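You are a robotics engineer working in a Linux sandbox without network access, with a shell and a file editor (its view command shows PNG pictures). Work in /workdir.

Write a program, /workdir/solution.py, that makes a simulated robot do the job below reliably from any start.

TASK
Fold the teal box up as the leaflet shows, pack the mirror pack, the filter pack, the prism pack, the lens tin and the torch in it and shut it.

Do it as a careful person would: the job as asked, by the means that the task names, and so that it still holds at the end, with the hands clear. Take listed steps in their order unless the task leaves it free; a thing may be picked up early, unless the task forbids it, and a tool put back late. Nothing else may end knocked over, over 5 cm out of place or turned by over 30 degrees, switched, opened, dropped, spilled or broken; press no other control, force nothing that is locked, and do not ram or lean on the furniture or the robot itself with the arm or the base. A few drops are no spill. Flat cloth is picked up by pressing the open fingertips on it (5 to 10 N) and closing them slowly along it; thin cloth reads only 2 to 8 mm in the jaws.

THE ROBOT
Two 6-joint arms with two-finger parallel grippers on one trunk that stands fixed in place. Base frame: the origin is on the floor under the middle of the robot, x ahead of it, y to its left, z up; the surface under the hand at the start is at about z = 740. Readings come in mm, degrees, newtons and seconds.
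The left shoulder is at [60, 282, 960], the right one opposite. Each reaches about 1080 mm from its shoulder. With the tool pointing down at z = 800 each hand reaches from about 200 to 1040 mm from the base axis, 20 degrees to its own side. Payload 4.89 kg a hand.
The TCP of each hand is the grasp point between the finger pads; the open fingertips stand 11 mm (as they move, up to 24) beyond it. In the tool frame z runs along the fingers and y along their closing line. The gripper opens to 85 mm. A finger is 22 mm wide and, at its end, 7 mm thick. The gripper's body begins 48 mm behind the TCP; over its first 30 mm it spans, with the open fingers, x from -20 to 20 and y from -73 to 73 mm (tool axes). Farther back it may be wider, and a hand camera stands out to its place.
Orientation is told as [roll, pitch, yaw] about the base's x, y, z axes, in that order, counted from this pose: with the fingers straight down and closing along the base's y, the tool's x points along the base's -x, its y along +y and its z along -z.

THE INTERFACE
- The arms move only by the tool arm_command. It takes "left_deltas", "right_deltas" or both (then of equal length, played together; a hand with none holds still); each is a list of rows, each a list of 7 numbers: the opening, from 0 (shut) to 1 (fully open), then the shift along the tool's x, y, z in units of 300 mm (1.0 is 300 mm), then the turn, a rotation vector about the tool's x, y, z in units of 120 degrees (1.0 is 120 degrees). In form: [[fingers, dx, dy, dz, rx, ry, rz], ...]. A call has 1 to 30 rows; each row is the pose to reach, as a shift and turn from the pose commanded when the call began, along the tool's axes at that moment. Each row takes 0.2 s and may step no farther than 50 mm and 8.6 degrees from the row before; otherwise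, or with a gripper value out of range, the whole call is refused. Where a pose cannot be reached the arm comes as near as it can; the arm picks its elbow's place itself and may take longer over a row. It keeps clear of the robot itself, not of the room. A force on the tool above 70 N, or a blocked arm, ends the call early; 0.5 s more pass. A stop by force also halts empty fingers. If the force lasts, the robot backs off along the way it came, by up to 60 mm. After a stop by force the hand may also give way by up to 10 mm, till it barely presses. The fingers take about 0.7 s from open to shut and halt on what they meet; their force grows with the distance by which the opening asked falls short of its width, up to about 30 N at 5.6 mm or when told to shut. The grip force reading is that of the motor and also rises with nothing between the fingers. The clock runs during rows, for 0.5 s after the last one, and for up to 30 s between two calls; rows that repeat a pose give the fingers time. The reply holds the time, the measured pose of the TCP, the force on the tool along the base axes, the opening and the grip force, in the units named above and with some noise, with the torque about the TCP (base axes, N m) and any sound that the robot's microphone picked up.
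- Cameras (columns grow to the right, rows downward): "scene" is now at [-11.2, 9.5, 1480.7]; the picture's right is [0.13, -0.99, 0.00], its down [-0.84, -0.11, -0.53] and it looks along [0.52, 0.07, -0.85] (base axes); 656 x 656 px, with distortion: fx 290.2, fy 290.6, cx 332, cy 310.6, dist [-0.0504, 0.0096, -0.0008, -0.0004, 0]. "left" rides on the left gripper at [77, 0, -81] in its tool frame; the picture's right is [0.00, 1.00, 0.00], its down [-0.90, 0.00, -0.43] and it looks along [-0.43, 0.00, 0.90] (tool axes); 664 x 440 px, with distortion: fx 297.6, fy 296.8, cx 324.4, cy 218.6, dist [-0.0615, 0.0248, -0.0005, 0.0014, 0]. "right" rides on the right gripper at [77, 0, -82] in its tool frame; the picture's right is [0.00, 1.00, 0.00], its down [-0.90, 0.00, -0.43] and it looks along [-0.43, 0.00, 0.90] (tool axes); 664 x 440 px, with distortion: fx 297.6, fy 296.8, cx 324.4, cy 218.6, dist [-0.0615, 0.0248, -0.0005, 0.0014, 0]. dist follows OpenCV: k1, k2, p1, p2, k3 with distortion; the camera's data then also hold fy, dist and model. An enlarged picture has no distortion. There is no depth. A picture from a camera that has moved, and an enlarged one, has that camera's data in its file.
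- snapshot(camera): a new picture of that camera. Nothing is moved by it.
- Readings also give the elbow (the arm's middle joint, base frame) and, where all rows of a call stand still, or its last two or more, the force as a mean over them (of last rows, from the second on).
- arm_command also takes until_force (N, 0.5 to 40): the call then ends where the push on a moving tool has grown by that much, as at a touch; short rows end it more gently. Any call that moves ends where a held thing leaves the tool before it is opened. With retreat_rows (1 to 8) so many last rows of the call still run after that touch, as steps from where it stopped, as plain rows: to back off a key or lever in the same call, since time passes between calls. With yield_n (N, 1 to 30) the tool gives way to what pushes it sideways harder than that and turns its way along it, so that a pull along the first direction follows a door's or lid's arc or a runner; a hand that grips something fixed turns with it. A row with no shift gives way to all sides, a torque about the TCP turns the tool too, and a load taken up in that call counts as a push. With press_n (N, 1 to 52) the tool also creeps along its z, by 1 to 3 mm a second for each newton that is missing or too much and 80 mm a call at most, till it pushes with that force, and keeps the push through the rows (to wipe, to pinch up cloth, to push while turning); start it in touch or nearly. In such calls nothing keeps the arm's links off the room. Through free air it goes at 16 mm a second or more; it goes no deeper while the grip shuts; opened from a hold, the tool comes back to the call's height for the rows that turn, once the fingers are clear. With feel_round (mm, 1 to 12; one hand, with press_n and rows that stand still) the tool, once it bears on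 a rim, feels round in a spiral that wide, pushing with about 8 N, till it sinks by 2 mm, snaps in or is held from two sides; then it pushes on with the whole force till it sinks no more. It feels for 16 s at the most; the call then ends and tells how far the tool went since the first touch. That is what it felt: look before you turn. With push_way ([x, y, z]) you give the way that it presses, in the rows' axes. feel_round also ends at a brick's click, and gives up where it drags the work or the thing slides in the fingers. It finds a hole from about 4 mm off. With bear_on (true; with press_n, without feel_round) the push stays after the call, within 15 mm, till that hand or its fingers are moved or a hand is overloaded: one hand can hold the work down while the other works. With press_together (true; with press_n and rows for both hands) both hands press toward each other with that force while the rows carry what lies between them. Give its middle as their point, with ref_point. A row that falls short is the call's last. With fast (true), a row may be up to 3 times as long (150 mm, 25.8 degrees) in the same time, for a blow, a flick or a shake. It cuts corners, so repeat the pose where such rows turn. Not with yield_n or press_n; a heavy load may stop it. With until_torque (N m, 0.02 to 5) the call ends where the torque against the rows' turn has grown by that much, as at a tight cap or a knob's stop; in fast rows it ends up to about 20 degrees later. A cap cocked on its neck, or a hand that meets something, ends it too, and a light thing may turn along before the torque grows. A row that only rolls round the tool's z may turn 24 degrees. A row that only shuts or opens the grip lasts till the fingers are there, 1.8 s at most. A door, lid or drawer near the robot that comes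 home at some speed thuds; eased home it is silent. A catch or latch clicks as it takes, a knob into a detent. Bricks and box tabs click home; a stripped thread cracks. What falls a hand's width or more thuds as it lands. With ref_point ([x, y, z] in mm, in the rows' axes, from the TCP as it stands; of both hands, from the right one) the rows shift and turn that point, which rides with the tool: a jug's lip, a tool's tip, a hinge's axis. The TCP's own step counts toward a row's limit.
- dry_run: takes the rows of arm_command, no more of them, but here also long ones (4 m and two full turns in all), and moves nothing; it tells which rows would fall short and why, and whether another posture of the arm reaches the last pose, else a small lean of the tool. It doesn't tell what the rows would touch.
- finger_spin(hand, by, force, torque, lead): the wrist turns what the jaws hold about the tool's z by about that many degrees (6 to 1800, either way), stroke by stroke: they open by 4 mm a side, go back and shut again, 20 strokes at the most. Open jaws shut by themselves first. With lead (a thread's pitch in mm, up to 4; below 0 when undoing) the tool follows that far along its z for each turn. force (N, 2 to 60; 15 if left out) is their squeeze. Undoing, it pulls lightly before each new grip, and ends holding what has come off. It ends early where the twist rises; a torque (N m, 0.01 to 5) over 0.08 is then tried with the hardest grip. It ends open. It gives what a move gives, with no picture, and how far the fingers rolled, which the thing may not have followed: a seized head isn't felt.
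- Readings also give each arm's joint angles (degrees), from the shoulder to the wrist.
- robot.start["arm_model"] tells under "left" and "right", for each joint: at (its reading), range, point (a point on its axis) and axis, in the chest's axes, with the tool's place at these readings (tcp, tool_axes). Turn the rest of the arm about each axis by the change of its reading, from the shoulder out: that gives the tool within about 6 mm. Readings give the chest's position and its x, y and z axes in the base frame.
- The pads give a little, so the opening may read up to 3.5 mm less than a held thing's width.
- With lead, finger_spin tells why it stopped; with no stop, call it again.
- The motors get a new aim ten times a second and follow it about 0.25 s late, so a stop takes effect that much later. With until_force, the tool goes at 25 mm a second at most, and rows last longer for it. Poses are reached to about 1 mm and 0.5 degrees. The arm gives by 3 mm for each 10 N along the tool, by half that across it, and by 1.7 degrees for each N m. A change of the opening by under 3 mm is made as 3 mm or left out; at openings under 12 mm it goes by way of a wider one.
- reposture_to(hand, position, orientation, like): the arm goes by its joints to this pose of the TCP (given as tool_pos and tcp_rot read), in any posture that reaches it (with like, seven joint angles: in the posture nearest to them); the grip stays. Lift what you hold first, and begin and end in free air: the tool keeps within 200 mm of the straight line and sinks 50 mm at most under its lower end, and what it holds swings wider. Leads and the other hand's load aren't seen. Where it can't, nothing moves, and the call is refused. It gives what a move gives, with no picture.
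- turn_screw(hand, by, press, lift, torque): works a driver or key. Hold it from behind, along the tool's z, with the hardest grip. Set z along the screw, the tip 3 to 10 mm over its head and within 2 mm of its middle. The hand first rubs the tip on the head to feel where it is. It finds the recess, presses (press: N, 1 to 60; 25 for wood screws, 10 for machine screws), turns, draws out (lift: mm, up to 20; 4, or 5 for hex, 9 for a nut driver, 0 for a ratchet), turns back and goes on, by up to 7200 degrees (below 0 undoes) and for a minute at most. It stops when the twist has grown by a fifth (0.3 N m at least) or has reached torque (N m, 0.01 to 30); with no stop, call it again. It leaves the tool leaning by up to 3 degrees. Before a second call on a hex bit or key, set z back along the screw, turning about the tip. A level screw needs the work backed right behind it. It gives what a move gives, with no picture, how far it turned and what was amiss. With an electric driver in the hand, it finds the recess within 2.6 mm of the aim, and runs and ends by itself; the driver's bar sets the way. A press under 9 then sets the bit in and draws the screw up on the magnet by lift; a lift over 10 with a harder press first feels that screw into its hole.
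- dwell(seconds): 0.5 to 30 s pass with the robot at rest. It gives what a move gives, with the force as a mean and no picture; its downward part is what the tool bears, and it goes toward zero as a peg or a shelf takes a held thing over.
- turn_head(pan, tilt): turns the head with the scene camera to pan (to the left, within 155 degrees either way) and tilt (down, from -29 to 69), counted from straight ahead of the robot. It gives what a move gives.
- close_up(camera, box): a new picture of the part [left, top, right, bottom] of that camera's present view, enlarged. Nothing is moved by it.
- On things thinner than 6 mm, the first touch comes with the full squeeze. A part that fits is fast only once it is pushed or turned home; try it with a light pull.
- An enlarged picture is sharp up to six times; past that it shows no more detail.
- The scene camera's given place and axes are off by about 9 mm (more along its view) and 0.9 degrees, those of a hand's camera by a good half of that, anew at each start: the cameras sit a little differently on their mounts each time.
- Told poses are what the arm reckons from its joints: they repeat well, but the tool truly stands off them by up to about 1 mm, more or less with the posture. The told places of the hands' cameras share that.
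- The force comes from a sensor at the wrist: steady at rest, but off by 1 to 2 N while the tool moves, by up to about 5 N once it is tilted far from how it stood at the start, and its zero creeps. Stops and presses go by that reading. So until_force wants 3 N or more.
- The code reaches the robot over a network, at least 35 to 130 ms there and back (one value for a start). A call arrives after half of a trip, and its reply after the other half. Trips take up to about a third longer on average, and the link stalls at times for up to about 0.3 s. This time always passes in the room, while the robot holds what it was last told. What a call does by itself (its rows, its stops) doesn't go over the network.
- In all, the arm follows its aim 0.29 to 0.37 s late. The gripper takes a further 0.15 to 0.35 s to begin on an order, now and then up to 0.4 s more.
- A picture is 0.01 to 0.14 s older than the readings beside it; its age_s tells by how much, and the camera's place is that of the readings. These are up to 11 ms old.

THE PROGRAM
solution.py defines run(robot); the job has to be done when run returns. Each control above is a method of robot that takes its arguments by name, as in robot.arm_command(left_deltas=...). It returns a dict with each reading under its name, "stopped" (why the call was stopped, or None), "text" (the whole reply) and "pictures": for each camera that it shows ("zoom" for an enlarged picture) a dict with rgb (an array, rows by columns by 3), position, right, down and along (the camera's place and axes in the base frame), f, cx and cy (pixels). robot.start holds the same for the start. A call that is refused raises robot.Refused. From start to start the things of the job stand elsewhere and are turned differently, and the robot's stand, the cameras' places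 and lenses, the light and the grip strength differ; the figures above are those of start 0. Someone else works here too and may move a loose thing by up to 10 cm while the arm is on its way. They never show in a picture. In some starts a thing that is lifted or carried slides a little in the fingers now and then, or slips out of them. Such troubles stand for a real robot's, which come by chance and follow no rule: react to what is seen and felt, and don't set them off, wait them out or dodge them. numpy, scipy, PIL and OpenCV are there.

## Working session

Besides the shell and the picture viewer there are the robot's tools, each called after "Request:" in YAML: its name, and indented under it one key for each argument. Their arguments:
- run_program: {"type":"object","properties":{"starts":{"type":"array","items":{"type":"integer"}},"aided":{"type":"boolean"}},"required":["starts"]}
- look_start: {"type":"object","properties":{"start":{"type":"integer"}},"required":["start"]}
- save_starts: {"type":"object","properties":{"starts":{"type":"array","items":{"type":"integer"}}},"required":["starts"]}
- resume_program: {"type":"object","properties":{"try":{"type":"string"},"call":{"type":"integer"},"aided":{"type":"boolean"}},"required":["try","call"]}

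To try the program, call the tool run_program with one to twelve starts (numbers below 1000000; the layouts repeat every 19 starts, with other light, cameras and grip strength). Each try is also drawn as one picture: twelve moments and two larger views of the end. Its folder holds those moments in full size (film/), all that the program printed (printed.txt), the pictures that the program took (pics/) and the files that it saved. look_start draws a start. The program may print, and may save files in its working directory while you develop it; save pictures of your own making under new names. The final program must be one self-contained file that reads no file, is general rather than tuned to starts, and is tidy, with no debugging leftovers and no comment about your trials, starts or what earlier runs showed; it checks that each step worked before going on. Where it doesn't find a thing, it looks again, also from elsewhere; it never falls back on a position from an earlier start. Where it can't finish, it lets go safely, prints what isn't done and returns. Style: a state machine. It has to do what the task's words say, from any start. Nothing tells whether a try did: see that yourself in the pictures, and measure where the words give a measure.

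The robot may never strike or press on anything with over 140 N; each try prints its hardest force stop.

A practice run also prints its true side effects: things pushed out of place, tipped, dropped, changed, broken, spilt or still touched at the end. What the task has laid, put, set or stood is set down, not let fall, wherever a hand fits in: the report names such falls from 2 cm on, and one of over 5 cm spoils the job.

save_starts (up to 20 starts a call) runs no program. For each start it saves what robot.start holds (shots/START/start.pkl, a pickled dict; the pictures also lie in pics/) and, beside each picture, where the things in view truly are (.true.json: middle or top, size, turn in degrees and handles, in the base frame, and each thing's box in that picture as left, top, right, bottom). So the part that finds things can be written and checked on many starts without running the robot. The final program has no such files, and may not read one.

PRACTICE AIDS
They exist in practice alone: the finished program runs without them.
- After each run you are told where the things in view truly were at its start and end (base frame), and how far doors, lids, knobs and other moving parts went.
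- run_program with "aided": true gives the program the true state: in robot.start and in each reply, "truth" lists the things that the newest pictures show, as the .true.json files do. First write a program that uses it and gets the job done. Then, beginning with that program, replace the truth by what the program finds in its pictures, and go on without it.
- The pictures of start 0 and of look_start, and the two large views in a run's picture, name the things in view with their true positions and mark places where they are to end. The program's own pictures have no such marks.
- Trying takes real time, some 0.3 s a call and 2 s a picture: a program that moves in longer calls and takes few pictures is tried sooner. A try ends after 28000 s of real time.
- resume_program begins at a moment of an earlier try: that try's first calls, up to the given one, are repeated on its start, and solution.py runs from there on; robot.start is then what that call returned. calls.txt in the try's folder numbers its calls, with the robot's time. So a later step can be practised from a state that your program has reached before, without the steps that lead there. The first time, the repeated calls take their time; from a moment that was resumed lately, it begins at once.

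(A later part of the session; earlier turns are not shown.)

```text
truly, parts that move: teal box right back ear turns from 90 (shut) to 0 (open) degrees: 0 at the start, -27.9 to 143.7 on the way, 89.6 at the end; teal box back wall turns from 90 (shut) to 0 (open) degrees: -0 at the start, -0.3 to 90.5 on the way, 89.8 at the end; teal box right side turns from 90 (shut) to 0 (open) degrees: 0 at the start, 0 to 146.2 on the way, 89.4 at the end; teal box right lid wing turns from 90 (shut) to 0 (open) degrees: 0 at the start, -0.2 to 127.6 on the way, 87.7 at the end; teal box lid turns from 90 (shut) to 0 (open) degrees: 0 at the start, -0.2 to 90.2 on the way, 90.2 at the end; teal box left back ear turns from 90 (shut) to 0 (open) degrees: 0 at the start, -27.9 to 145.2 on the way, 89.6 at the end; teal box left side turns from 90 (shut) to 0 (open) degrees: 0 at the start, 0 to 146.5 on the way, 89.4 at the end; teal box right front ear turns from 90 (shut) to 0 (open) degrees: -0 at the start, -27.9 to 135.9 on the way, 89.6 at the end
 The box is packed and shut.

start 127: the program ran to its end; ended at 1248 s after 568 calls; force stops 0; side effects: none; picture: runs/057_start127/film.png
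truly, at the start (base frame, mm): teal box middle [478.0, 216.0, 741.0], turned -101.0 degrees; mirror pack middle [574.0, -78.0, 753.0], turned -88.0 degrees; teal box inside top [480.0, 216.0, 743.0], turned -101.0 degrees; filter pack middle [577.0, -168.0, 752.0], turned -88.0 degrees; prism pack middle [489.0, -80.0, 755.0], turned -88.0 degrees; lens tin middle [492.0, -170.0, 753.0], turned -88.0 degrees; torch middle [406.0, -128.0, 753.0], turned -88.0 degrees; blue cloth middle [711.0, -358.0, 766.0], its own corners [[833.0, -355.0, 745.0], [725.0, -395.0, 745.0], [590.0, -385.0, 764.0], [723.0, -365.0, 792.0]], 20% lying open; grey tray middle [735.0, -385.0, 752.0], turned -180.0 degrees; teal box left lid wing middle [723.0, 269.0, 741.0], turned to 0.0 degrees (shut 90.0, open 0.0); teal box left back ear middle [613.0, 301.0, 741.0], turned to 0.0 degrees (shut 90.0, open 0.0); teal box lid middle [700.0, 171.0, 741.0], turned to 0.0 degrees (shut 90.0, open 0.0); teal box back wall middle [591.0, 193.0, 741.0], turned to -0.0 degrees (shut 90.0, open 0.0); kit box leaflet middle [985.0, -165.0, 873.0], turned -90.0 degrees; teal box lid flap middle [804.0, 150.0, 741.0], turned to 0.0 degrees (shut 90.0, open 0.0); teal box left side middle [500.0, 324.0, 741.0], turned to 0.0 degrees (shut 90.0, open 0.0)
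truly, at the end (base frame, mm): teal box middle [437.0, 296.0, 741.0], turned -87.0 degrees; teal box inside top [439.0, 296.0, 743.0], turned -87.0 degrees; cream goods tray middle [490.0, -125.0, 746.0], turned -88.0 degrees; teal box left lid wing middle [437.0, 379.0, 771.0], turned to 87.7 degrees (shut 90.0, open 0.0); teal box left side middle [433.0, 383.0, 766.0], turned to 89.4 degrees (shut 90.0, open 0.0); teal box lid middle [443.0, 297.0, 789.0], turned to 91.8 degrees (shut 90.0, open 0.0); teal box right side middle [441.0, 210.0, 766.0], turned to 89.4 degrees (shut 90.0, open 0.0); teal box right lid wing middle [444.0, 214.0, 771.0], turned to 87.7 degrees (shut 90.0, open 0.0); teal box wall top middle [349.0, 292.0, 789.0], turned to 92.1 degrees (shut 90.0, open 0.0); teal box back wall middle [529.0, 300.0, 766.0], turned to 88.3 degrees (shut 90.0, open 0.0); teal box lid flap middle [357.0, 293.0, 769.0], turned to 88.0 degrees (shut 90.0, open 0.0); teal box inner wall middle [353.0, 293.0, 766.0], turned to 87.1 degrees (shut 90.0, open 0.0); teal box front wall middle [345.0, 292.0, 766.0], turned to 89.4 degrees (shut 90.0, open 0.0); orange t-shirt middle [745.0, 705.0, 746.0], its own corners (two of the hem, then the upper outer ends) [[911.0, 829.0, 742.0], [578.0, 829.0, 742.0], [676.0, 726.0, 745.0], [813.0, 722.0, 745.0]], the middle of its top edge [745.0, 805.0, 746.0], 49% lying open; blue cloth middle [711.0, -358.0, 766.0], its own corners [[833.0, -355.0, 745.0], [725.0, -395.0, 745.0], [590.0, -385.0, 764.0], [723.0, -365.0, 792.0]], 20% lying open
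truly, parts that move: teal box left lid wing turns from 90 (shut) to 0 (open) degrees: 0 at the start, 0 to 127.6 on the way, 87.7 at the end; teal box left back ear turns from 90 (shut) to 0 (open) degrees: 0 at the start, -27.4 to 144.4 on the way, 89.5 at the end; teal box lid turns from 90 (shut) to 0 (open) degrees: 0 at the start, -0.2 to 91.8 on the way, 91.8 at the end; teal box back wall turns from 90 (shut) to 0 (open) degrees: -0 at the start, -0.1 to 89.7 on the way, 88.3 at the end; teal box lid flap turns from 90 (shut) to 0 (open) degrees: 0 at the start, 0 to 122.2 on the way, 88 at the end; teal box left side turns from 90 (shut) to 0 (open) degrees: 0 at the start, 0 to 145.9 on the way, 89.4 at the end; teal box right side turns from 90 (shut) to 0 (open) degrees: 0 at the start, 0 to 146.6 on the way, 89.4 at the end; teal box right back ear turns from 90 (shut) to 0 (open) degrees: 0 at the start, -27.9 to 144.3 on the way, 89.5 at the end
 The box is packed and shut.

start 128: the program ran to its end; ended at 1193 s after 524 calls; force stops 0; side effects: none; picture: runs/057_start128/film.png
truly, at the start (base frame, mm): teal box middle [530.0, 247.0, 741.0], turned -122.0 degrees; mirror pack middle [443.0, -186.0, 753.0], turned 178.0 degrees; teal box inside top [531.0, 246.0, 743.0], turned -122.0 degrees; filter pack middle [353.0, -184.0, 752.0], turned 178.0 degrees; prism pack middle [446.0, -101.0, 755.0], turned 178.0 degrees; lens tin middle [356.0, -99.0, 753.0], turned 178.0 degrees; torch middle [404.0, -15.0, 753.0], turned 178.0 degrees; blue cloth middle [661.0, -359.0, 766.0], its own corners [[783.0, -355.0, 745.0], [675.0, -395.0, 745.0], [540.0, -385.0, 764.0], [673.0, -365.0, 792.0]], 20% lying open;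 cream goods tray middle [401.0, -100.0, 746.0], turned 178.0 degrees; teal box right side middle [471.0, 153.0, 741.0], turned to 0.0 degrees (shut 90.0, open 0.0); grey tray middle [685.0, -385.0, 752.0], turned 180.0 degrees; teal box front wall middle [431.0, 308.0, 741.0], turned to -0.0 degrees (shut 90.0, open 0.0); teal box back wall middle [628.0, 186.0, 741.0], turned to -0.0 degrees (shut 90.0, open 0.0); teal box left side middle [588.0, 341.0, 741.0], turned to 0.0 degrees (shut 90.0, open 0.0); teal box right front ear middle [372.0, 215.0, 741.0], turned to -0.0 degrees (shut 90.0, open 0.0); teal box wall top middle [408.0, 323.0, 741.0], turned to -0.0 degrees (shut 90.0, open 0.0)
truly, at the end (base frame, mm): teal box middle [437.0, 293.0, 741.0], turned -89.0 degrees; teal box inside top [438.0, 293.0, 743.0], turned -89.0 degrees; cream goods tray middle [401.0, -100.0, 746.0], turned 178.0 degrees; teal box left lid wing middle [439.0, 375.0, 771.0], turned to 87.8 degrees (shut 90.0, open 0.0); teal box left side middle [436.0, 379.0, 766.0], turned to 89.6 degrees (shut 90.0, open 0.0); teal box lid middle [443.0, 293.0, 789.0], turned to 91.4 degrees (shut 90.0, open 0.0); teal box right side middle [437.0, 206.0, 766.0], turned to 89.6 degrees (shut 90.0, open 0.0); teal box right lid wing middle [440.0, 210.0, 771.0], turned to 87.7 degrees (shut 90.0, open 0.0); teal box wall top middle [348.0, 292.0, 790.0], turned to 90.2 degrees (shut 90.0, open 0.0); teal box back wall middle [529.0, 294.0, 766.0], turned to 88.7 degrees (shut 90.0, open 0.0); teal box lid flap middle [356.0, 292.0, 770.0], turned to 88.5 degrees (shut 90.0, open 0.0); teal box inner wall middle [352.0, 292.0, 766.0], turned to 88.9 degrees (shut 90.0, open 0.0); orange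 t-shirt middle [695.0, 705.0, 746.0], its own corners (two of the hem, then the upper outer ends) [[861.0, 829.0, 742.0], [529.0, 829.0, 742.0], [626.0, 726.0, 745.0], [764.0, 721.0, 745.0]], the middle of its top edge [695.0, 805.0, 746.0], 49% lying open; teal box front wall middle [345.0, 292.0, 766.0], turned to 89.4 degrees (shut 90.0, open 0.0); blue cloth middle [661.0, -359.0, 766.0], its own corners [[783.0, -355.0, 745.0], [675.0, -395.0, 745.0], [540.0, -385.0, 764.0], [673.0, -365.0, 792.0]], 20% lying open
truly, parts that move: teal box right side turns from 90 (shut) to 0 (open) degrees: 0 at the start, 0 to 146.7 on the way, 89.6 at the end; teal box front wall turns from 90 (shut) to 0 (open) degrees: -0 at the start, -0 to 90.6 on the way, 89.4 at the end; teal box back wall turns from 90 (shut) to 0 (open) degrees: -0 at the start, -0.2 to 90.1 on the way, 88.7 at the end; teal box left side turns from 90 (shut) to 0 (open) degrees: 0 at the start, 0 to 146.7 on the way, 89.6 at the end; teal box right front ear turns from 90 (shut) to 0 (open) degrees: -0 at the start, -27.9 to 135.6 on the way, 89.6 at the end; teal box wall top turns from 90 (shut) to 0 (open) degrees: -0 at the start, -0 to 97.7 on the way, 90.2 at the end; teal box right back ear turns from 90 (shut) to 0 (open) degrees: 0 at the start, -27.9 to 143.7 on the way, 89.5 at the end; teal box right lid wing turns from 90 (shut) to 0 (open) degrees: 0 at the start, 0 to 126.8 on the way, 87.7 at the end
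 The box is packed and shut.

start 129: the program ran to its end; ended at 1790 s after 796 calls; force stops 0; side effects: none; picture: runs/057_start129/film.png
truly, at the start (base frame, mm): teal box middle [436.0, 217.0, 741.0], turned -85.0 degrees; mirror pack middle [479.0, -84.0, 753.0], turned -94.0 degrees; teal box inside top [438.0, 217.0, 743.0], turned -85.0 degrees; filter pack middle [473.0, -174.0, 752.0], turned -94.0 degrees; prism pack middle [394.0, -78.0, 755.0], turned -94.0 degrees; lens tin middle [388.0, -168.0, 753.0], turned -94.0 degrees; torch middle [306.0, -117.0, 753.0], turned -94.0 degrees; blue cloth middle [611.0, -358.0, 766.0], its own corners [[733.0, -355.0, 745.0], [625.0, -395.0, 745.0], [490.0, -385.0, 764.0], [623.0, -365.0, 792.0]], 20% lying open; grey tray middle [635.0, -385.0, 752.0], turned -180.0 degrees; teal box left back ear middle [542.0, 337.0, 741.0], turned to 0.0 degrees (shut 90.0, open 0.0); teal box back wall middle [552.0, 227.0, 741.0], turned to -0.0 degrees (shut 90.0, open 0.0); teal box left lid wing middle [657.0, 336.0, 741.0], turned to 0.0 degrees (shut 90.0, open 0.0); cream goods tray middle [391.0, -123.0, 746.0], turned -94.0 degrees; teal box lid middle [662.0, 235.0, 741.0], turned to 0.0 degrees (shut 90.0, open 0.0); teal box left side middle [427.0, 328.0, 741.0], turned to 0.0 degrees (shut 90.0, open 0.0); kit box leaflet middle [889.0, -173.0, 873.0], turned -90.0 degrees
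truly, at the end (base frame, mm): teal box middle [435.0, 290.0, 741.0], turned -87.0 degrees; mirror pack middle [483.0, 328.0, 752.0], turned 5.0 degrees; teal box inside top [436.0, 290.0, 743.0], turned -87.0 degrees; filter pack middle [387.0, 322.0, 751.0], turned -176.0 degrees; prism pack middle [438.0, 285.0, 754.0], turned -176.0 degrees; lens tin middle [492.0, 260.0, 752.0], turned -93.0 degrees; torch middle [399.0, 246.0, 752.0], turned -177.0 degrees; cream goods tray middle [391.0, -123.0, 746.0], turned -94.0 degrees; teal box left lid wing middle [559.0, 385.0, 866.0], turned to 72.9 degrees (shut 90.0, open 0.0); teal box left side middle [430.0, 380.0, 765.0], turned to 82.7 degrees (shut 90.0, open 0.0); teal box left back ear middle [521.0, 358.0, 769.0], turned to 86.5 degrees (shut 90.0, open 0.0); teal box lid flap middle [582.0, 298.0, 953.0], turned to 72.5 degrees (shut 90.0, open 0.0); teal box left front ear middle [339.0, 346.0, 769.0], turned to 80.6 degrees (shut 90.0, open 0.0); teal box right lid wing middle [568.0, 210.0, 866.0], turned to 72.0 degrees (shut 90.0, open 0.0); teal box lid middle [580.0, 298.0, 859.0], turned to 34.6 degrees (shut 90.0, open 0.0); orange t-shirt middle [645.0, 705.0, 746.0], its own corners (two of the hem, then the upper outer ends) [[811.0, 829.0, 742.0], [478.0, 829.0, 742.0], [576.0, 726.0, 745.0], [713.0, 722.0, 745.0]], the middle of its top edge [645.0, 805.0, 746.0], 49% lying open
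truly, parts that move: teal box left back ear turns from 90 (shut) to 0 (open) degrees: 0 at the start, -27.9 to 145.3 on the way, 86.5 at the end; teal box back wall turns from 90 (shut) to 0 (open) degrees: -0 at the start, -0.2 to 90.5 on the way, 42.9 at the end; teal box left lid wing turns from 90 (shut) to 0 (open) degrees: 0 at the start, -0.3 to 127.9 on the way, 72.9 at the end; teal box lid turns from 90 (shut) to 0 (open) degrees: 0 at the start, -0.2 to 72.1 on the way, 34.6 at the end; teal box left side turns from 90 (shut) to 0 (open) degrees: 0 at the start, 0 to 146.6 on the way, 82.7 at the end; teal box right side turns from 90 (shut) to 0 (open) degrees: 0 at the start, 0 to 146.1 on the way, 82.6 at the end; teal box right front ear turns from 90 (shut) to 0 (open) degrees: -0 at the start, -27.9 to 135.1 on the way, 80.8 at the end; teal box right back ear turns from 90 (shut) to 0 (open) degrees: 0 at the start, -27.9 to 144.9 on the way, 86.4 at the end
 Not done: guiding the wings into the box; tucking the flap in; pressing the lid shut.

start 130: the program ran to its end; ended at 1271 s after 566 calls; force stops 0; side effects: none; picture: runs/057_start130/film.png
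truly, at the start (base frame, mm): teal box middle [508.0, 238.0, 741.0], turned 24.0 degrees; mirror pack middle [302.0, -56.0, 753.0], turned -9.0 degrees; teal box inside top [507.0, 239.0, 743.0], turned 24.0 degrees; filter pack middle [391.0, -70.0, 752.0], turned -9.0 degrees; prism pack middle [289.0, -140.0, 755.0], turned -9.0 degrees; lens tin middle [378.0, -154.0, 753.0], turned -9.0 degrees; torch middle [320.0, -231.0, 753.0], turned -9.0 degrees; teal box right side middle [609.0, 284.0, 741.0], turned to 0.0 degrees (shut 90.0, open 0.0); teal box front wall middle [555.0, 132.0, 741.0], turned to -0.0 degrees (shut 90.0, open 0.0); teal box back wall middle [460.0, 343.0, 741.0], turned to -0.0 degrees (shut 90.0, open 0.0); teal box right back ear middle [561.0, 388.0, 741.0], turned to 0.0 degrees (shut 90.0, open 0.0); teal box right front ear middle [657.0, 176.0, 741.0], turned to -0.0 degrees (shut 90.0, open 0.0); teal box wall top middle [567.0, 107.0, 741.0], turned to -0.0 degrees (shut 90.0, open 0.0); teal box left side middle [407.0, 192.0, 741.0], turned to 0.0 degrees (shut 90.0, open 0.0); teal box inner wall middle [578.0, 83.0, 741.0], turned to 0.0 degrees (shut 90.0, open 0.0); teal box left back ear middle [360.0, 297.0, 741.0], turned to 0.0 degrees (shut 90.0, open 0.0)
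truly, at the end (base frame, mm): teal box middle [438.0, 290.0, 741.0], turned -88.0 degrees; teal box inside top [439.0, 290.0, 743.0], turned -88.0 degrees; cream goods tray middle [333.0, -147.0, 746.0], turned -9.0 degrees; teal box left lid wing middle [438.0, 373.0, 771.0], turned to 87.7 degrees (shut 90.0, open 0.0); teal box left side middle [435.0, 377.0, 766.0], turned to 89.4 degrees (shut 90.0, open 0.0); orange t-shirt middle [645.0, 705.0, 746.0], its own corners (two of the hem, then the upper outer ends) [[811.0, 829.0, 742.0], [479.0, 829.0, 742.0], [577.0, 726.0, 745.0], [714.0, 721.0, 745.0]], the middle of its top edge [645.0, 805.0, 746.0], 49% lying open; teal box right side middle [441.0, 204.0, 766.0], turned to 89.4 degrees (shut 90.0, open 0.0); teal box right lid wing middle [444.0, 208.0, 771.0], turned to 87.7 degrees (shut 90.0, open 0.0); teal box lid middle [444.0, 290.0, 789.0], turned to 92.1 degrees (shut 90.0, open 0.0); teal box wall top middle [349.0, 287.0, 789.0], turned to 91.8 degrees (shut 90.0, open 0.0); teal box back wall middle [530.0, 293.0, 766.0], turned to 88.0 degrees (shut 90.0, open 0.0); teal box lid flap middle [357.0, 288.0, 769.0], turned to 87.6 degrees (shut 90.0, open 0.0); teal box inner wall middle [353.0, 287.0, 766.0], turned to 87.4 degrees (shut 90.0, open 0.0); teal box front wall middle [346.0, 287.0, 766.0], turned to 89.4 degrees (shut 90.0, open 0.0); blue cloth middle [611.0, -359.0, 766.0], its own corners [[733.0, -355.0, 745.0], [625.0, -395.0, 745.0], [490.0, -385.0, 764.0], [623.0, -365.0, 792.0]], 20% lying open; grey tray middle [635.0, -385.0, 752.0], turned 180.0 degrees
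truly, parts that move: teal box right side turns from 90 (shut) to 0 (open) degrees: 0 at the start, 0 to 145.3 on the way, 89.4 at the end; teal box front wall turns from 90 (shut) to 0 (open) degrees: -0 at the start, -0 to 90.8 on the way, 89.4 at the end; teal box back wall turns from 90 (shut) to 0 (open) degrees: -0 at the start, -0.5 to 90.5 on the way, 88 at the end; teal box right back ear turns from 90 (shut) to 0 (open) degrees: 0 at the start, -25.6 to 146.3 on the way, 89.5 at the end; teal box right front ear turns from 90 (shut) to 0 (open) degrees: -0 at the start, -25.7 to 135.9 on the way, 89.6 at the end; teal box wall top turns from 90 (shut) to 0 (open) degrees: -0 at the start, -0 to 97.6 on the way, 91.8 at the end; teal box left side turns from 90 (shut) to 0 (open) degrees: 0 at the start, 0 to 146.6 on the way, 89.4 at the end; teal box inner wall turns from 90 (shut) to 0 (open) degrees: 0 at the start, 0 to 99.9 on the way, 87.4 at the end
 The box is packed and shut.

start 131: the program ran to its end; ended at 1178 s after 547 calls; force stops 0; side effects: none; picture: runs/057_start131/film.png
truly, at the start (base frame, mm): teal box middle [526.0, 225.0, 741.0], turned -70.0 degrees; mirror pack middle [334.0, -20.0, 753.0], turned 0.0 degrees; teal box inside top [527.0, 225.0, 743.0], turned -70.0 degrees; filter pack middle [424.0, -20.0, 752.0], turned 0.0 degrees; prism pack middle [334.0, -105.0, 755.0], turned 0.0 degrees; lens tin middle [424.0, -105.0, 753.0], turned 0.0 degrees; torch middle [379.0, -190.0, 753.0], turned 0.0 degrees; teal box right side middle [563.0, 121.0, 741.0], turned to 0.0 degrees (shut 90.0, open 0.0); teal box front wall middle [417.0, 185.0, 741.0], turned to -0.0 degrees (shut 90.0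, open 0.0); teal box right front ear middle [453.0, 81.0, 741.0], turned to -0.0 degrees (shut 90.0, open 0.0); blue cloth middle [611.0, -359.0, 766.0], its own corners [[733.0, -355.0, 745.0], [625.0, -395.0, 745.0], [490.0, -385.0, 764.0], [623.0, -365.0, 792.0]], 20% lying open; teal box back wall middle [635.0, 264.0, 741.0], turned to -0.0 degrees (shut 90.0, open 0.0); teal box right back ear middle [672.0, 160.0, 741.0], turned to 0.0 degrees (shut 90.0, open 0.0); teal box wall top middle [391.0, 176.0, 741.0], turned to -0.0 degrees (shut 90.0, open 0.0); teal box left side middle [488.0, 329.0, 741.0], turned to 0.0 degrees (shut 90.0, open 0.0); teal box inner wall middle [366.0, 167.0, 741.0], turned to 0.0 degrees (shut 90.0, open 0.0)
truly, at the end (base frame, mm): teal box middle [432.0, 290.0, 741.0], turned -89.0 degrees; teal box inside top [433.0, 290.0, 743.0], turned -89.0 degrees; cream goods tray middle [379.0, -105.0, 746.0], turned 0.0 degrees; teal box left lid wing middle [433.0, 373.0, 771.0], turned to 87.8 degrees (shut 90.0, open 0.0); teal box left side middle [430.0, 376.0, 766.0], turned to 89.7 degrees (shut 90.0, open 0.0); orange t-shirt middle [645.0, 705.0, 746.0], its own corners (two of the hem, then the upper outer ends) [[811.0, 829.0, 742.0], [479.0, 829.0, 742.0], [576.0, 726.0, 745.0], [714.0, 721.0, 745.0]], the middle of its top edge [645.0, 805.0, 746.0], 49% lying open; teal box right side middle [433.0, 203.0, 766.0], turned to 89.3 degrees (shut 90.0, open 0.0); teal box right lid wing middle [436.0, 207.0, 771.0], turned to 87.7 degrees (shut 90.0, open 0.0); teal box lid middle [438.0, 290.0, 789.0], turned to 91.4 degrees (shut 90.0, open 0.0); teal box wall top middle [343.0, 288.0, 789.0], turned to 90.8 degrees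 (shut 90.0, open 0.0); teal box back wall middle [524.0, 291.0, 766.0], turned to 88.7 degrees (shut 90.0, open 0.0); teal box lid flap middle [351.0, 288.0, 769.0], turned to 88.5 degrees (shut 90.0, open 0.0); teal box inner wall middle [347.0, 288.0, 766.0], turned to 88.3 degrees (shut 90.0, open 0.0); teal box front wall middle [340.0, 288.0, 766.0], turned to 89.4 degrees (shut 90.0, open 0.0); blue cloth middle [611.0, -359.0, 766.0], its own corners [[733.0, -355.0, 745.0], [625.0, -395.0, 745.0], [490.0, -385.0, 764.0], [623.0, -365.0, 792.0]], 20% lying open; grey tray middle [635.0, -385.0, 752.0], turned 180.0 degrees
truly, parts that move: teal box right side turns from 90 (shut) to 0 (open) degrees: 0 at the start, 0 to 145.5 on the way, 89.3 at the end; teal box front wall turns from 90 (shut) to 0 (open) degrees: -0 at the start, -0 to 90.6 on the way, 89.4 at the end; teal box right front ear turns from 90 (shut) to 0 (open) degrees: -0 at the start, -26.1 to 134.7 on the way, 89.6 at the end; teal box back wall turns from 90 (shut) to 0 (open) degrees: -0 at the start, -0 to 90.4 on the way, 88.7 at the end; teal box right back ear turns from 90 (shut) to 0 (open) degrees: 0 at the start, -26.1 to 145 on the way, 89.5 at the end; teal box wall top turns from 90 (shut) to 0 (open) degrees: -0 at the start, -0 to 97.9 on the way, 90.8 at the end; teal box left side turns from 90 (shut) to 0 (open) degrees: 0 at the start, 0 to 147.5 on the way, 89.7 at the end; teal box inner wall turns from 90 (shut) to 0 (open) degrees: 0 at the start, 0 to 108.4 on the way, 88.3 at the end
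 The box is packed and shut.

start 132: the program ran to its end; ended at 1197 s after 536 calls; force stops 0; side effects: none; picture: runs/057_start132/film.png
truly, at the start (base frame, mm): teal box middle [517.0, 192.0, 741.0], turned 34.0 degrees; mirror pack middle [340.0, -156.0, 753.0], turned 75.0 degrees; teal box inside top [516.0, 193.0, 743.0], turned 34.0 degrees; filter pack middle [364.0, -69.0, 752.0], turned 75.0 degrees; prism pack middle [422.0, -178.0, 755.0], turned 75.0 degrees; lens tin middle [446.0, -91.0, 753.0], turned 75.0 degrees; torch middle [516.0, -157.0, 753.0], turned 75.0 degrees; blue cloth middle [661.0, -408.0, 766.0], its own corners [[783.0, -405.0, 745.0], [675.0, -445.0, 745.0], [540.0, -435.0, 764.0], [673.0, -415.0, 792.0]], 20% lying open; grey tray middle [685.0, -435.0, 752.0], turned -180.0 degrees; teal box right side middle [608.0, 254.0, 741.0], turned to 0.0 degrees (shut 90.0, open 0.0); cream goods tray middle [434.0, -135.0, 746.0], turned 75.0 degrees; teal box right front ear middle [674.0, 157.0, 741.0], turned to -0.0 degrees (shut 90.0, open 0.0); teal box right back ear middle [543.0, 349.0, 741.0], turned to 0.0 degrees (shut 90.0, open 0.0); teal box front wall middle [582.0, 96.0, 741.0], turned to -0.0 degrees (shut 90.0, open 0.0); teal box back wall middle [451.0, 287.0, 741.0], turned to -0.0 degrees (shut 90.0, open 0.0); teal box wall top middle [597.0, 74.0, 741.0], turned to -0.0 degrees (shut 90.0, open 0.0)
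truly, at the end (base frame, mm): teal box middle [439.0, 295.0, 741.0], turned -89.0 degrees; teal box inside top [441.0, 295.0, 743.0], turned -89.0 degrees; cream goods tray middle [434.0, -135.0, 746.0], turned 75.0 degrees; teal box left lid wing middle [442.0, 378.0, 771.0], turned to 87.8 degrees (shut 90.0, open 0.0); teal box left side middle [438.0, 382.0, 766.0], turned to 89.8 degrees (shut 90.0, open 0.0); teal box lid middle [446.0, 295.0, 789.0], turned to 92.4 degrees (shut 90.0, open 0.0); teal box right side middle [440.0, 208.0, 766.0], turned to 89.6 degrees (shut 90.0, open 0.0); teal box right lid wing middle [444.0, 212.0, 771.0], turned to 87.7 degrees (shut 90.0, open 0.0); orange t-shirt middle [696.0, 655.0, 746.0], its own corners (two of the hem, then the upper outer ends) [[861.0, 779.0, 742.0], [528.0, 776.0, 742.0], [628.0, 676.0, 745.0], [763.0, 672.0, 745.0]], the middle of its top edge [695.0, 755.0, 746.0], 49% lying open; teal box wall top middle [350.0, 294.0, 789.0], turned to 93.5 degrees (shut 90.0, open 0.0); teal box back wall middle [532.0, 296.0, 766.0], turned to 87.7 degrees (shut 90.0, open 0.0); teal box lid flap middle [359.0, 294.0, 770.0], turned to 87.3 degrees (shut 90.0, open 0.0); teal box inner wall middle [354.0, 294.0, 765.0], turned to 85.7 degrees (shut 90.0, open 0.0); teal box front wall middle [347.0, 294.0, 766.0], turned to 89.4 degrees (shut 90.0, open 0.0)
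truly, parts that move: teal box right side turns from 90 (shut) to 0 (open) degrees: 0 at the start, 0 to 145.8 on the way, 89.6 at the end; teal box right front ear turns from 90 (shut) to 0 (open) degrees: -0 at the start, -26.9 to 136.3 on the way, 89.6 at the end; teal box right back ear turns from 90 (shut) to 0 (open) degrees: 0 at the start, -26.9 to 144.4 on the way, 89.4 at the end; teal box front wall turns from 90 (shut) to 0 (open) degrees: -0 at the start, -0 to 91.1 on the way, 89.4 at the end; teal box back wall turns from 90 (shut) to 0 (open) degrees: -0 at the start, -0.2 to 90 on the way, 87.7 at the end; teal box wall top turns from 90 (shut) to 0 (open) degrees: -0 at the start, -0 to 98.1 on the way, 93.5 at the end; teal box left front ear turns from 90 (shut) to 0 (open) degrees: -0 at the start, -27.9 to 137.3 on the way, 89.6 at the end; teal box left side turns from 90 (shut) to 0 (open) degrees: 0 at the start, 0 to 146.5 on the way, 89.8 at the end
 The box is packed and shut.

start 133: the program ran to its end; ended at 1160 s after 525 calls; force stops 0; side effects: none; picture: runs/057_start133/film.png
truly, at the start (base frame, mm): teal box middle [476.0, 216.0, 741.0], turned -80.0 degrees; mirror pack middle [486.0, -93.0, 753.0], turned -90.0 degrees; teal box inside top [478.0, 216.0, 743.0], turned -80.0 degrees; filter pack middle [486.0, -183.0, 752.0], turned -90.0 degrees; prism pack middle [401.0, -93.0, 755.0], turned -90.0 degrees; lens tin middle [401.0, -183.0, 753.0], turned -90.0 degrees; torch middle [316.0, -137.0, 753.0], turned -90.0 degrees; teal box left lid wing middle [686.0, 353.0, 741.0], turned to 0.0 degrees (shut 90.0, open 0.0); teal box lid middle [699.0, 254.0, 741.0], turned to 0.0 degrees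 (shut 90.0, open 0.0); teal box left back ear middle [571.0, 344.0, 741.0], turned to 0.0 degrees (shut 90.0, open 0.0); teal box back wall middle [590.0, 235.0, 741.0], turned to -0.0 degrees (shut 90.0, open 0.0); teal box lid flap middle [804.0, 271.0, 741.0], turned to 0.0 degrees (shut 90.0, open 0.0); teal box right lid wing middle [719.0, 155.0, 741.0], turned to 0.0 degrees (shut 90.0, open 0.0); teal box right back ear middle [608.0, 126.0, 741.0], turned to 0.0 degrees (shut 90.0, open 0.0); teal box left side middle [458.0, 325.0, 741.0], turned to 0.0 degrees (shut 90.0, open 0.0); blue cloth middle [611.0, -359.0, 766.0], its own corners [[733.0, -355.0, 745.0], [625.0, -395.0, 745.0], [490.0, -385.0, 764.0], [623.0, -365.0, 792.0]], 20% lying open
truly, at the end (base frame, mm): teal box middle [439.0, 293.0, 741.0], turned -91.0 degrees; teal box inside top [441.0, 293.0, 743.0], turned -91.0 degrees; cream goods tray middle [401.0, -138.0, 746.0], turned -90.0 degrees; teal box left lid wing middle [442.0, 375.0, 771.0], turned to 87.8 degrees (shut 90.0, open 0.0); teal box left side middle [440.0, 379.0, 766.0], turned to 89.8 degrees (shut 90.0, open 0.0); orange t-shirt middle [645.0, 705.0, 746.0], its own corners (two of the hem, then the upper outer ends) [[811.0, 829.0, 742.0], [479.0, 829.0, 742.0], [576.0, 726.0, 745.0], [714.0, 721.0, 745.0]], the middle of its top edge [645.0, 805.0, 746.0], 49% lying open; teal box lid middle [444.0, 292.0, 790.0], turned to 90.1 degrees (shut 90.0, open 0.0); teal box right side middle [438.0, 206.0, 766.0], turned to 89.5 degrees (shut 90.0, open 0.0); teal box right lid wing middle [440.0, 210.0, 771.0], turned to 87.7 degrees (shut 90.0, open 0.0); teal box wall top middle [351.0, 293.0, 790.0], turned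 to 90.4 degrees (shut 90.0, open 0.0); teal box lid flap middle [358.0, 293.0, 770.0], turned to 90.0 degrees (shut 90.0, open 0.0); teal box back wall middle [531.0, 292.0, 766.0], turned to 89.8 degrees (shut 90.0, open 0.0); teal box inner wall middle [355.0, 293.0, 766.0], turned to 88.7 degrees (shut 90.0, open 0.0); teal box front wall middle [347.0, 293.0, 766.0], turned to 89.4 degrees (shut 90.0, open 0.0); blue cloth middle [611.0, -359.0, 766.0], its own corners [[733.0, -355.0, 745.0], [625.0, -395.0, 745.0], [490.0, -385.0, 764.0], [623.0, -365.0, 792.0]], 20% lying open; grey tray middle [635.0, -385.0, 752.0], turned 180.0 degrees
truly, parts that move: teal box left lid wing turns from 90 (shut) to 0 (open) degrees: 0 at the start, 0 to 128.4 on the way, 87.8 at the end; teal box lid turns from 90 (shut) to 0 (open) degrees: 0 at the start, -0.2 to 90.1 on the way, 90.1 at the end; teal box left back ear turns from 90 (shut) to 0 (open) degrees: 0 at the start, -35.1 to 143 on the way, 89.6 at the end; teal box back wall turns from 90 (shut) to 0 (open) degrees: -0 at the start, -0.3 to 90.4 on the way, 89.8 at the end; teal box lid flap turns from 90 (shut) to 0 (open) degrees: 0 at the start, 0 to 121.4 on the way, 90 at the end; teal box right lid wing turns from 90 (shut) to 0 (open) degrees: 0 at the start, 0 to 125.3 on the way, 87.7 at the end; teal box right back ear turns from 90 (shut) to 0 (open) degrees: 0 at the start, -25.9 to 147.1 on the way, 89.6 at the end; teal box left side turns from 90 (shut) to 0 (open) degrees: 0 at the start, 0 to 148.3 on the way, 89.8 at the end
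 The box is packed and shut.

start 134: the program ran to its end; ended at 1279 s after 569 calls; force stops 0; side effects: none; picture: runs/057_start134/film.png
truly, at the start (base frame, mm): teal box middle [392.0, 234.0, 741.0], turned -74.0 degrees; mirror pack middle [473.0, -91.0, 753.0], turned -82.0 degrees; teal box inside top [393.0, 234.0, 743.0], turned -74.0 degrees; filter pack middle [486.0, -181.0, 752.0], turned -82.0 degrees; prism pack middle [389.0, -104.0, 755.0], turned -82.0 degrees; lens tin middle [402.0, -193.0, 753.0], turned -82.0 degrees; torch middle [311.0, -161.0, 753.0], turned -82.0 degrees; blue cloth middle [611.0, -359.0, 766.0], its own corners [[733.0, -355.0, 745.0], [625.0, -395.0, 745.0], [490.0, -385.0, 764.0], [623.0, -365.0, 792.0]], 20% lying open; grey tray middle [635.0, -385.0, 752.0], turned 180.0 degrees; teal box right back ear middle [533.0, 159.0, 741.0], turned to 0.0 degrees (shut 90.0, open 0.0); teal box right lid wing middle [640.0, 199.0, 741.0], turned to 0.0 degrees (shut 90.0, open 0.0); teal box back wall middle [503.0, 265.0, 741.0], turned to -0.0 degrees (shut 90.0, open 0.0); teal box right side middle [422.0, 127.0, 741.0], turned to 0.0 degrees (shut 90.0, open 0.0); teal box lid middle [610.0, 295.0, 741.0], turned to 0.0 degrees (shut 90.0, open 0.0); teal box left back ear middle [473.0, 371.0, 741.0], turned to 0.0 degrees (shut 90.0, open 0.0); kit box leaflet middle [888.0, -188.0, 873.0], turned -90.0 degrees
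truly, at the end (base frame, mm): teal box middle [436.0, 294.0, 741.0], turned -90.0 degrees; teal box inside top [438.0, 294.0, 743.0], turned -90.0 degrees; cream goods tray middle [395.0, -148.0, 746.0], turned -82.0 degrees; teal box left lid wing middle [439.0, 377.0, 771.0], turned to 87.7 degrees (shut 90.0, open 0.0); teal box left side middle [436.0, 381.0, 766.0], turned to 89.6 degrees (shut 90.0, open 0.0); orange t-shirt middle [645.0, 705.0, 746.0], its own corners (two of the hem, then the upper outer ends) [[811.0, 829.0, 742.0], [479.0, 829.0, 742.0], [576.0, 726.0, 745.0], [714.0, 721.0, 745.0]], the middle of its top edge [645.0, 805.0, 746.0], 49% lying open; teal box lid middle [442.0, 294.0, 789.0], turned to 91.2 degrees (shut 90.0, open 0.0); teal box right side middle [435.0, 207.0, 766.0], turned to 89.5 degrees (shut 90.0, open 0.0); teal box right lid wing middle [438.0, 211.0, 771.0], turned to 87.7 degrees (shut 90.0, open 0.0); teal box wall top middle [347.0, 295.0, 789.0], turned to 90.6 degrees (shut 90.0, open 0.0); teal box back wall middle [528.0, 293.0, 766.0], turned to 88.9 degrees (shut 90.0, open 0.0); teal box lid flap middle [355.0, 295.0, 770.0], turned to 88.7 degrees (shut 90.0, open 0.0); teal box inner wall middle [351.0, 295.0, 766.0], turned to 88.6 degrees (shut 90.0, open 0.0); teal box front wall middle [344.0, 295.0, 766.0], turned to 89.4 degrees (shut 90.0, open 0.0); blue cloth middle [611.0, -359.0, 766.0], its own corners [[733.0, -355.0, 745.0], [625.0, -395.0, 745.0], [490.0, -385.0, 764.0], [623.0, -365.0, 792.0]], 20% lying open; grey tray middle [635.0, -385.0, 752.0], turned 180.0 degrees
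truly, parts that move: teal box right back ear turns from 90 (shut) to 0 (open) degrees: 0 at the start, -27.9 to 147 on the way, 89.6 at the end; teal box right lid wing turns from 90 (shut) to 0 (open) degrees: 0 at the start, 0 to 126.7 on the way, 87.7 at the end; teal box back wall turns from 90 (shut) to 0 (open) degrees: -0 at the start, -0 to 90.4 on the way, 88.9 at the end; teal box right side turns from 90 (shut) to 0 (open) degrees: 0 at the start, 0 to 146.5 on the way, 89.5 at the end; teal box lid turns from 90 (shut) to 0 (open) degrees: 0 at the start, -0.2 to 91.2 on the way, 91.2 at the end; teal box left back ear turns from 90 (shut) to 0 (open) degrees: 0 at the start, -27.9 to 144.1 on the way, 89.5 at the end; teal box right front ear turns from 90 (shut) to 0 (open) degrees: -0 at the start, -27.9 to 137 on the way, 89.6 at the end; teal box left side turns from 90 (shut) to 0 (open) degrees: 0 at the start, 0 to 146.6 on the way, 89.6 at the end
 The box is packed and shut.

start 135: the program ran to its end; ended at 1196 s after 528 calls; force stops 0; side effects: none; picture: runs/057_start135/film.png
truly, at the start (base frame, mm): teal box middle [456.0, 183.0, 741.0], turned -108.0 degrees; mirror pack middle [342.0, -104.0, 753.0], turned 82.0 degrees; teal box inside top [457.0, 182.0, 743.0], turned -108.0 degrees; filter pack middle [354.0, -14.0, 752.0], turned 82.0 degrees; prism pack middle [426.0, -115.0, 755.0], turned 82.0 degrees; lens tin middle [439.0, -26.0, 753.0], turned 82.0 degrees; torch middle [517.0, -82.0, 753.0], turned 82.0 degrees; blue cloth middle [661.0, -309.0, 766.0], its own corners [[783.0, -305.0, 745.0], [675.0, -345.0, 745.0], [540.0, -335.0, 764.0], [673.0, -315.0, 792.0]], 20% lying open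; grey tray middle [685.0, -335.0, 752.0], turned 180.0 degrees; teal box left back ear middle [599.0, 252.0, 741.0], turned to 0.0 degrees (shut 90.0, open 0.0); teal box left lid wing middle [705.0, 207.0, 741.0], turned to 0.0 degrees (shut 90.0, open 0.0); cream goods tray middle [432.0, -71.0, 746.0], turned 82.0 degrees; teal box left side middle [490.0, 288.0, 741.0], turned to 0.0 degrees (shut 90.0, open 0.0); teal box lid middle [671.0, 112.0, 741.0], turned to 0.0 degrees (shut 90.0, open 0.0); teal box back wall middle [566.0, 147.0, 741.0], turned to -0.0 degrees (shut 90.0, open 0.0); teal box right lid wing middle [642.0, 16.0, 741.0], turned to 0.0 degrees (shut 90.0, open 0.0)
truly, at the end (base frame, mm): teal box middle [435.0, 297.0, 741.0], turned -90.0 degrees; teal box inside top [437.0, 297.0, 743.0], turned -90.0 degrees; cream goods tray middle [432.0, -71.0, 746.0], turned 82.0 degrees; teal box left lid wing middle [439.0, 380.0, 770.0], turned to 87.8 degrees (shut 90.0, open 0.0); teal box left side middle [435.0, 384.0, 766.0], turned to 89.6 degrees (shut 90.0, open 0.0); teal box lid middle [442.0, 297.0, 789.0], turned to 93.1 degrees (shut 90.0, open 0.0); teal box right side middle [435.0, 210.0, 766.0], turned to 89.4 degrees (shut 90.0, open 0.0); teal box right lid wing middle [439.0, 214.0, 770.0], turned to 87.7 degrees (shut 90.0, open 0.0); teal box wall top middle [347.0, 297.0, 789.0], turned to 91.7 degrees (shut 90.0, open 0.0); teal box back wall middle [528.0, 297.0, 766.0], turned to 87.4 degrees (shut 90.0, open 0.0); teal box lid flap middle [355.0, 297.0, 768.0], turned to 86.5 degrees (shut 90.0, open 0.0); teal box inner wall middle [350.0, 297.0, 766.0], turned to 87.4 degrees (shut 90.0, open 0.0); teal box front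 wall middle [343.0, 297.0, 766.0], turned to 89.4 degrees (shut 90.0, open 0.0); orange t-shirt middle [695.0, 755.0, 746.0], its own corners (two of the hem, then the upper outer ends) [[861.0, 879.0, 742.0], [529.0, 879.0, 742.0], [626.0, 776.0, 745.0], [764.0, 771.0, 745.0]], the middle of its top edge [695.0, 855.0, 746.0], 49% lying open; blue cloth middle [661.0, -309.0, 766.0], its own corners [[783.0, -305.0, 745.0], [675.0, -345.0, 745.0], [540.0, -335.0, 764.0], [673.0, -315.0, 792.0]], 20% lying open; grey tray middle [685.0, -335.0, 752.0], turned 180.0 degrees
truly, parts that move: teal box left back ear turns from 90 (shut) to 0 (open) degrees: 0 at the start, -27.9 to 144.7 on the way, 89.4 at the end; teal box left lid wing turns from 90 (shut) to 0 (open) degrees: 0 at the start, 0 to 127.8 on the way, 87.8 at the end; teal box left side turns from 90 (shut) to 0 (open) degrees: 0 at the start, 0 to 146.6 on the way, 89.6 at the end; teal box lid turns from 90 (shut) to 0 (open) degrees: 0 at the start, -0.1 to 93.1 on the way, 93.1 at the end; teal box back wall turns from 90 (shut) to 0 (open) degrees: -0 at the start, -0.1 to 89.9 on the way, 87.4 at the end; teal box right lid wing turns from 90 (shut) to 0 (open) degrees: 0 at the start, 0 to 127.2 on the way, 87.7 at the end; teal box right back ear turns from 90 (shut) to 0 (open) degrees: 0 at the start, -27.4 to 145.1 on the way, 89.4 at the end; teal box right side turns from 90 (shut) to 0 (open) degrees: 0 at the start, 0 to 145.9 on the way, 89.4 at the end
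 The box is packed and shut.
```

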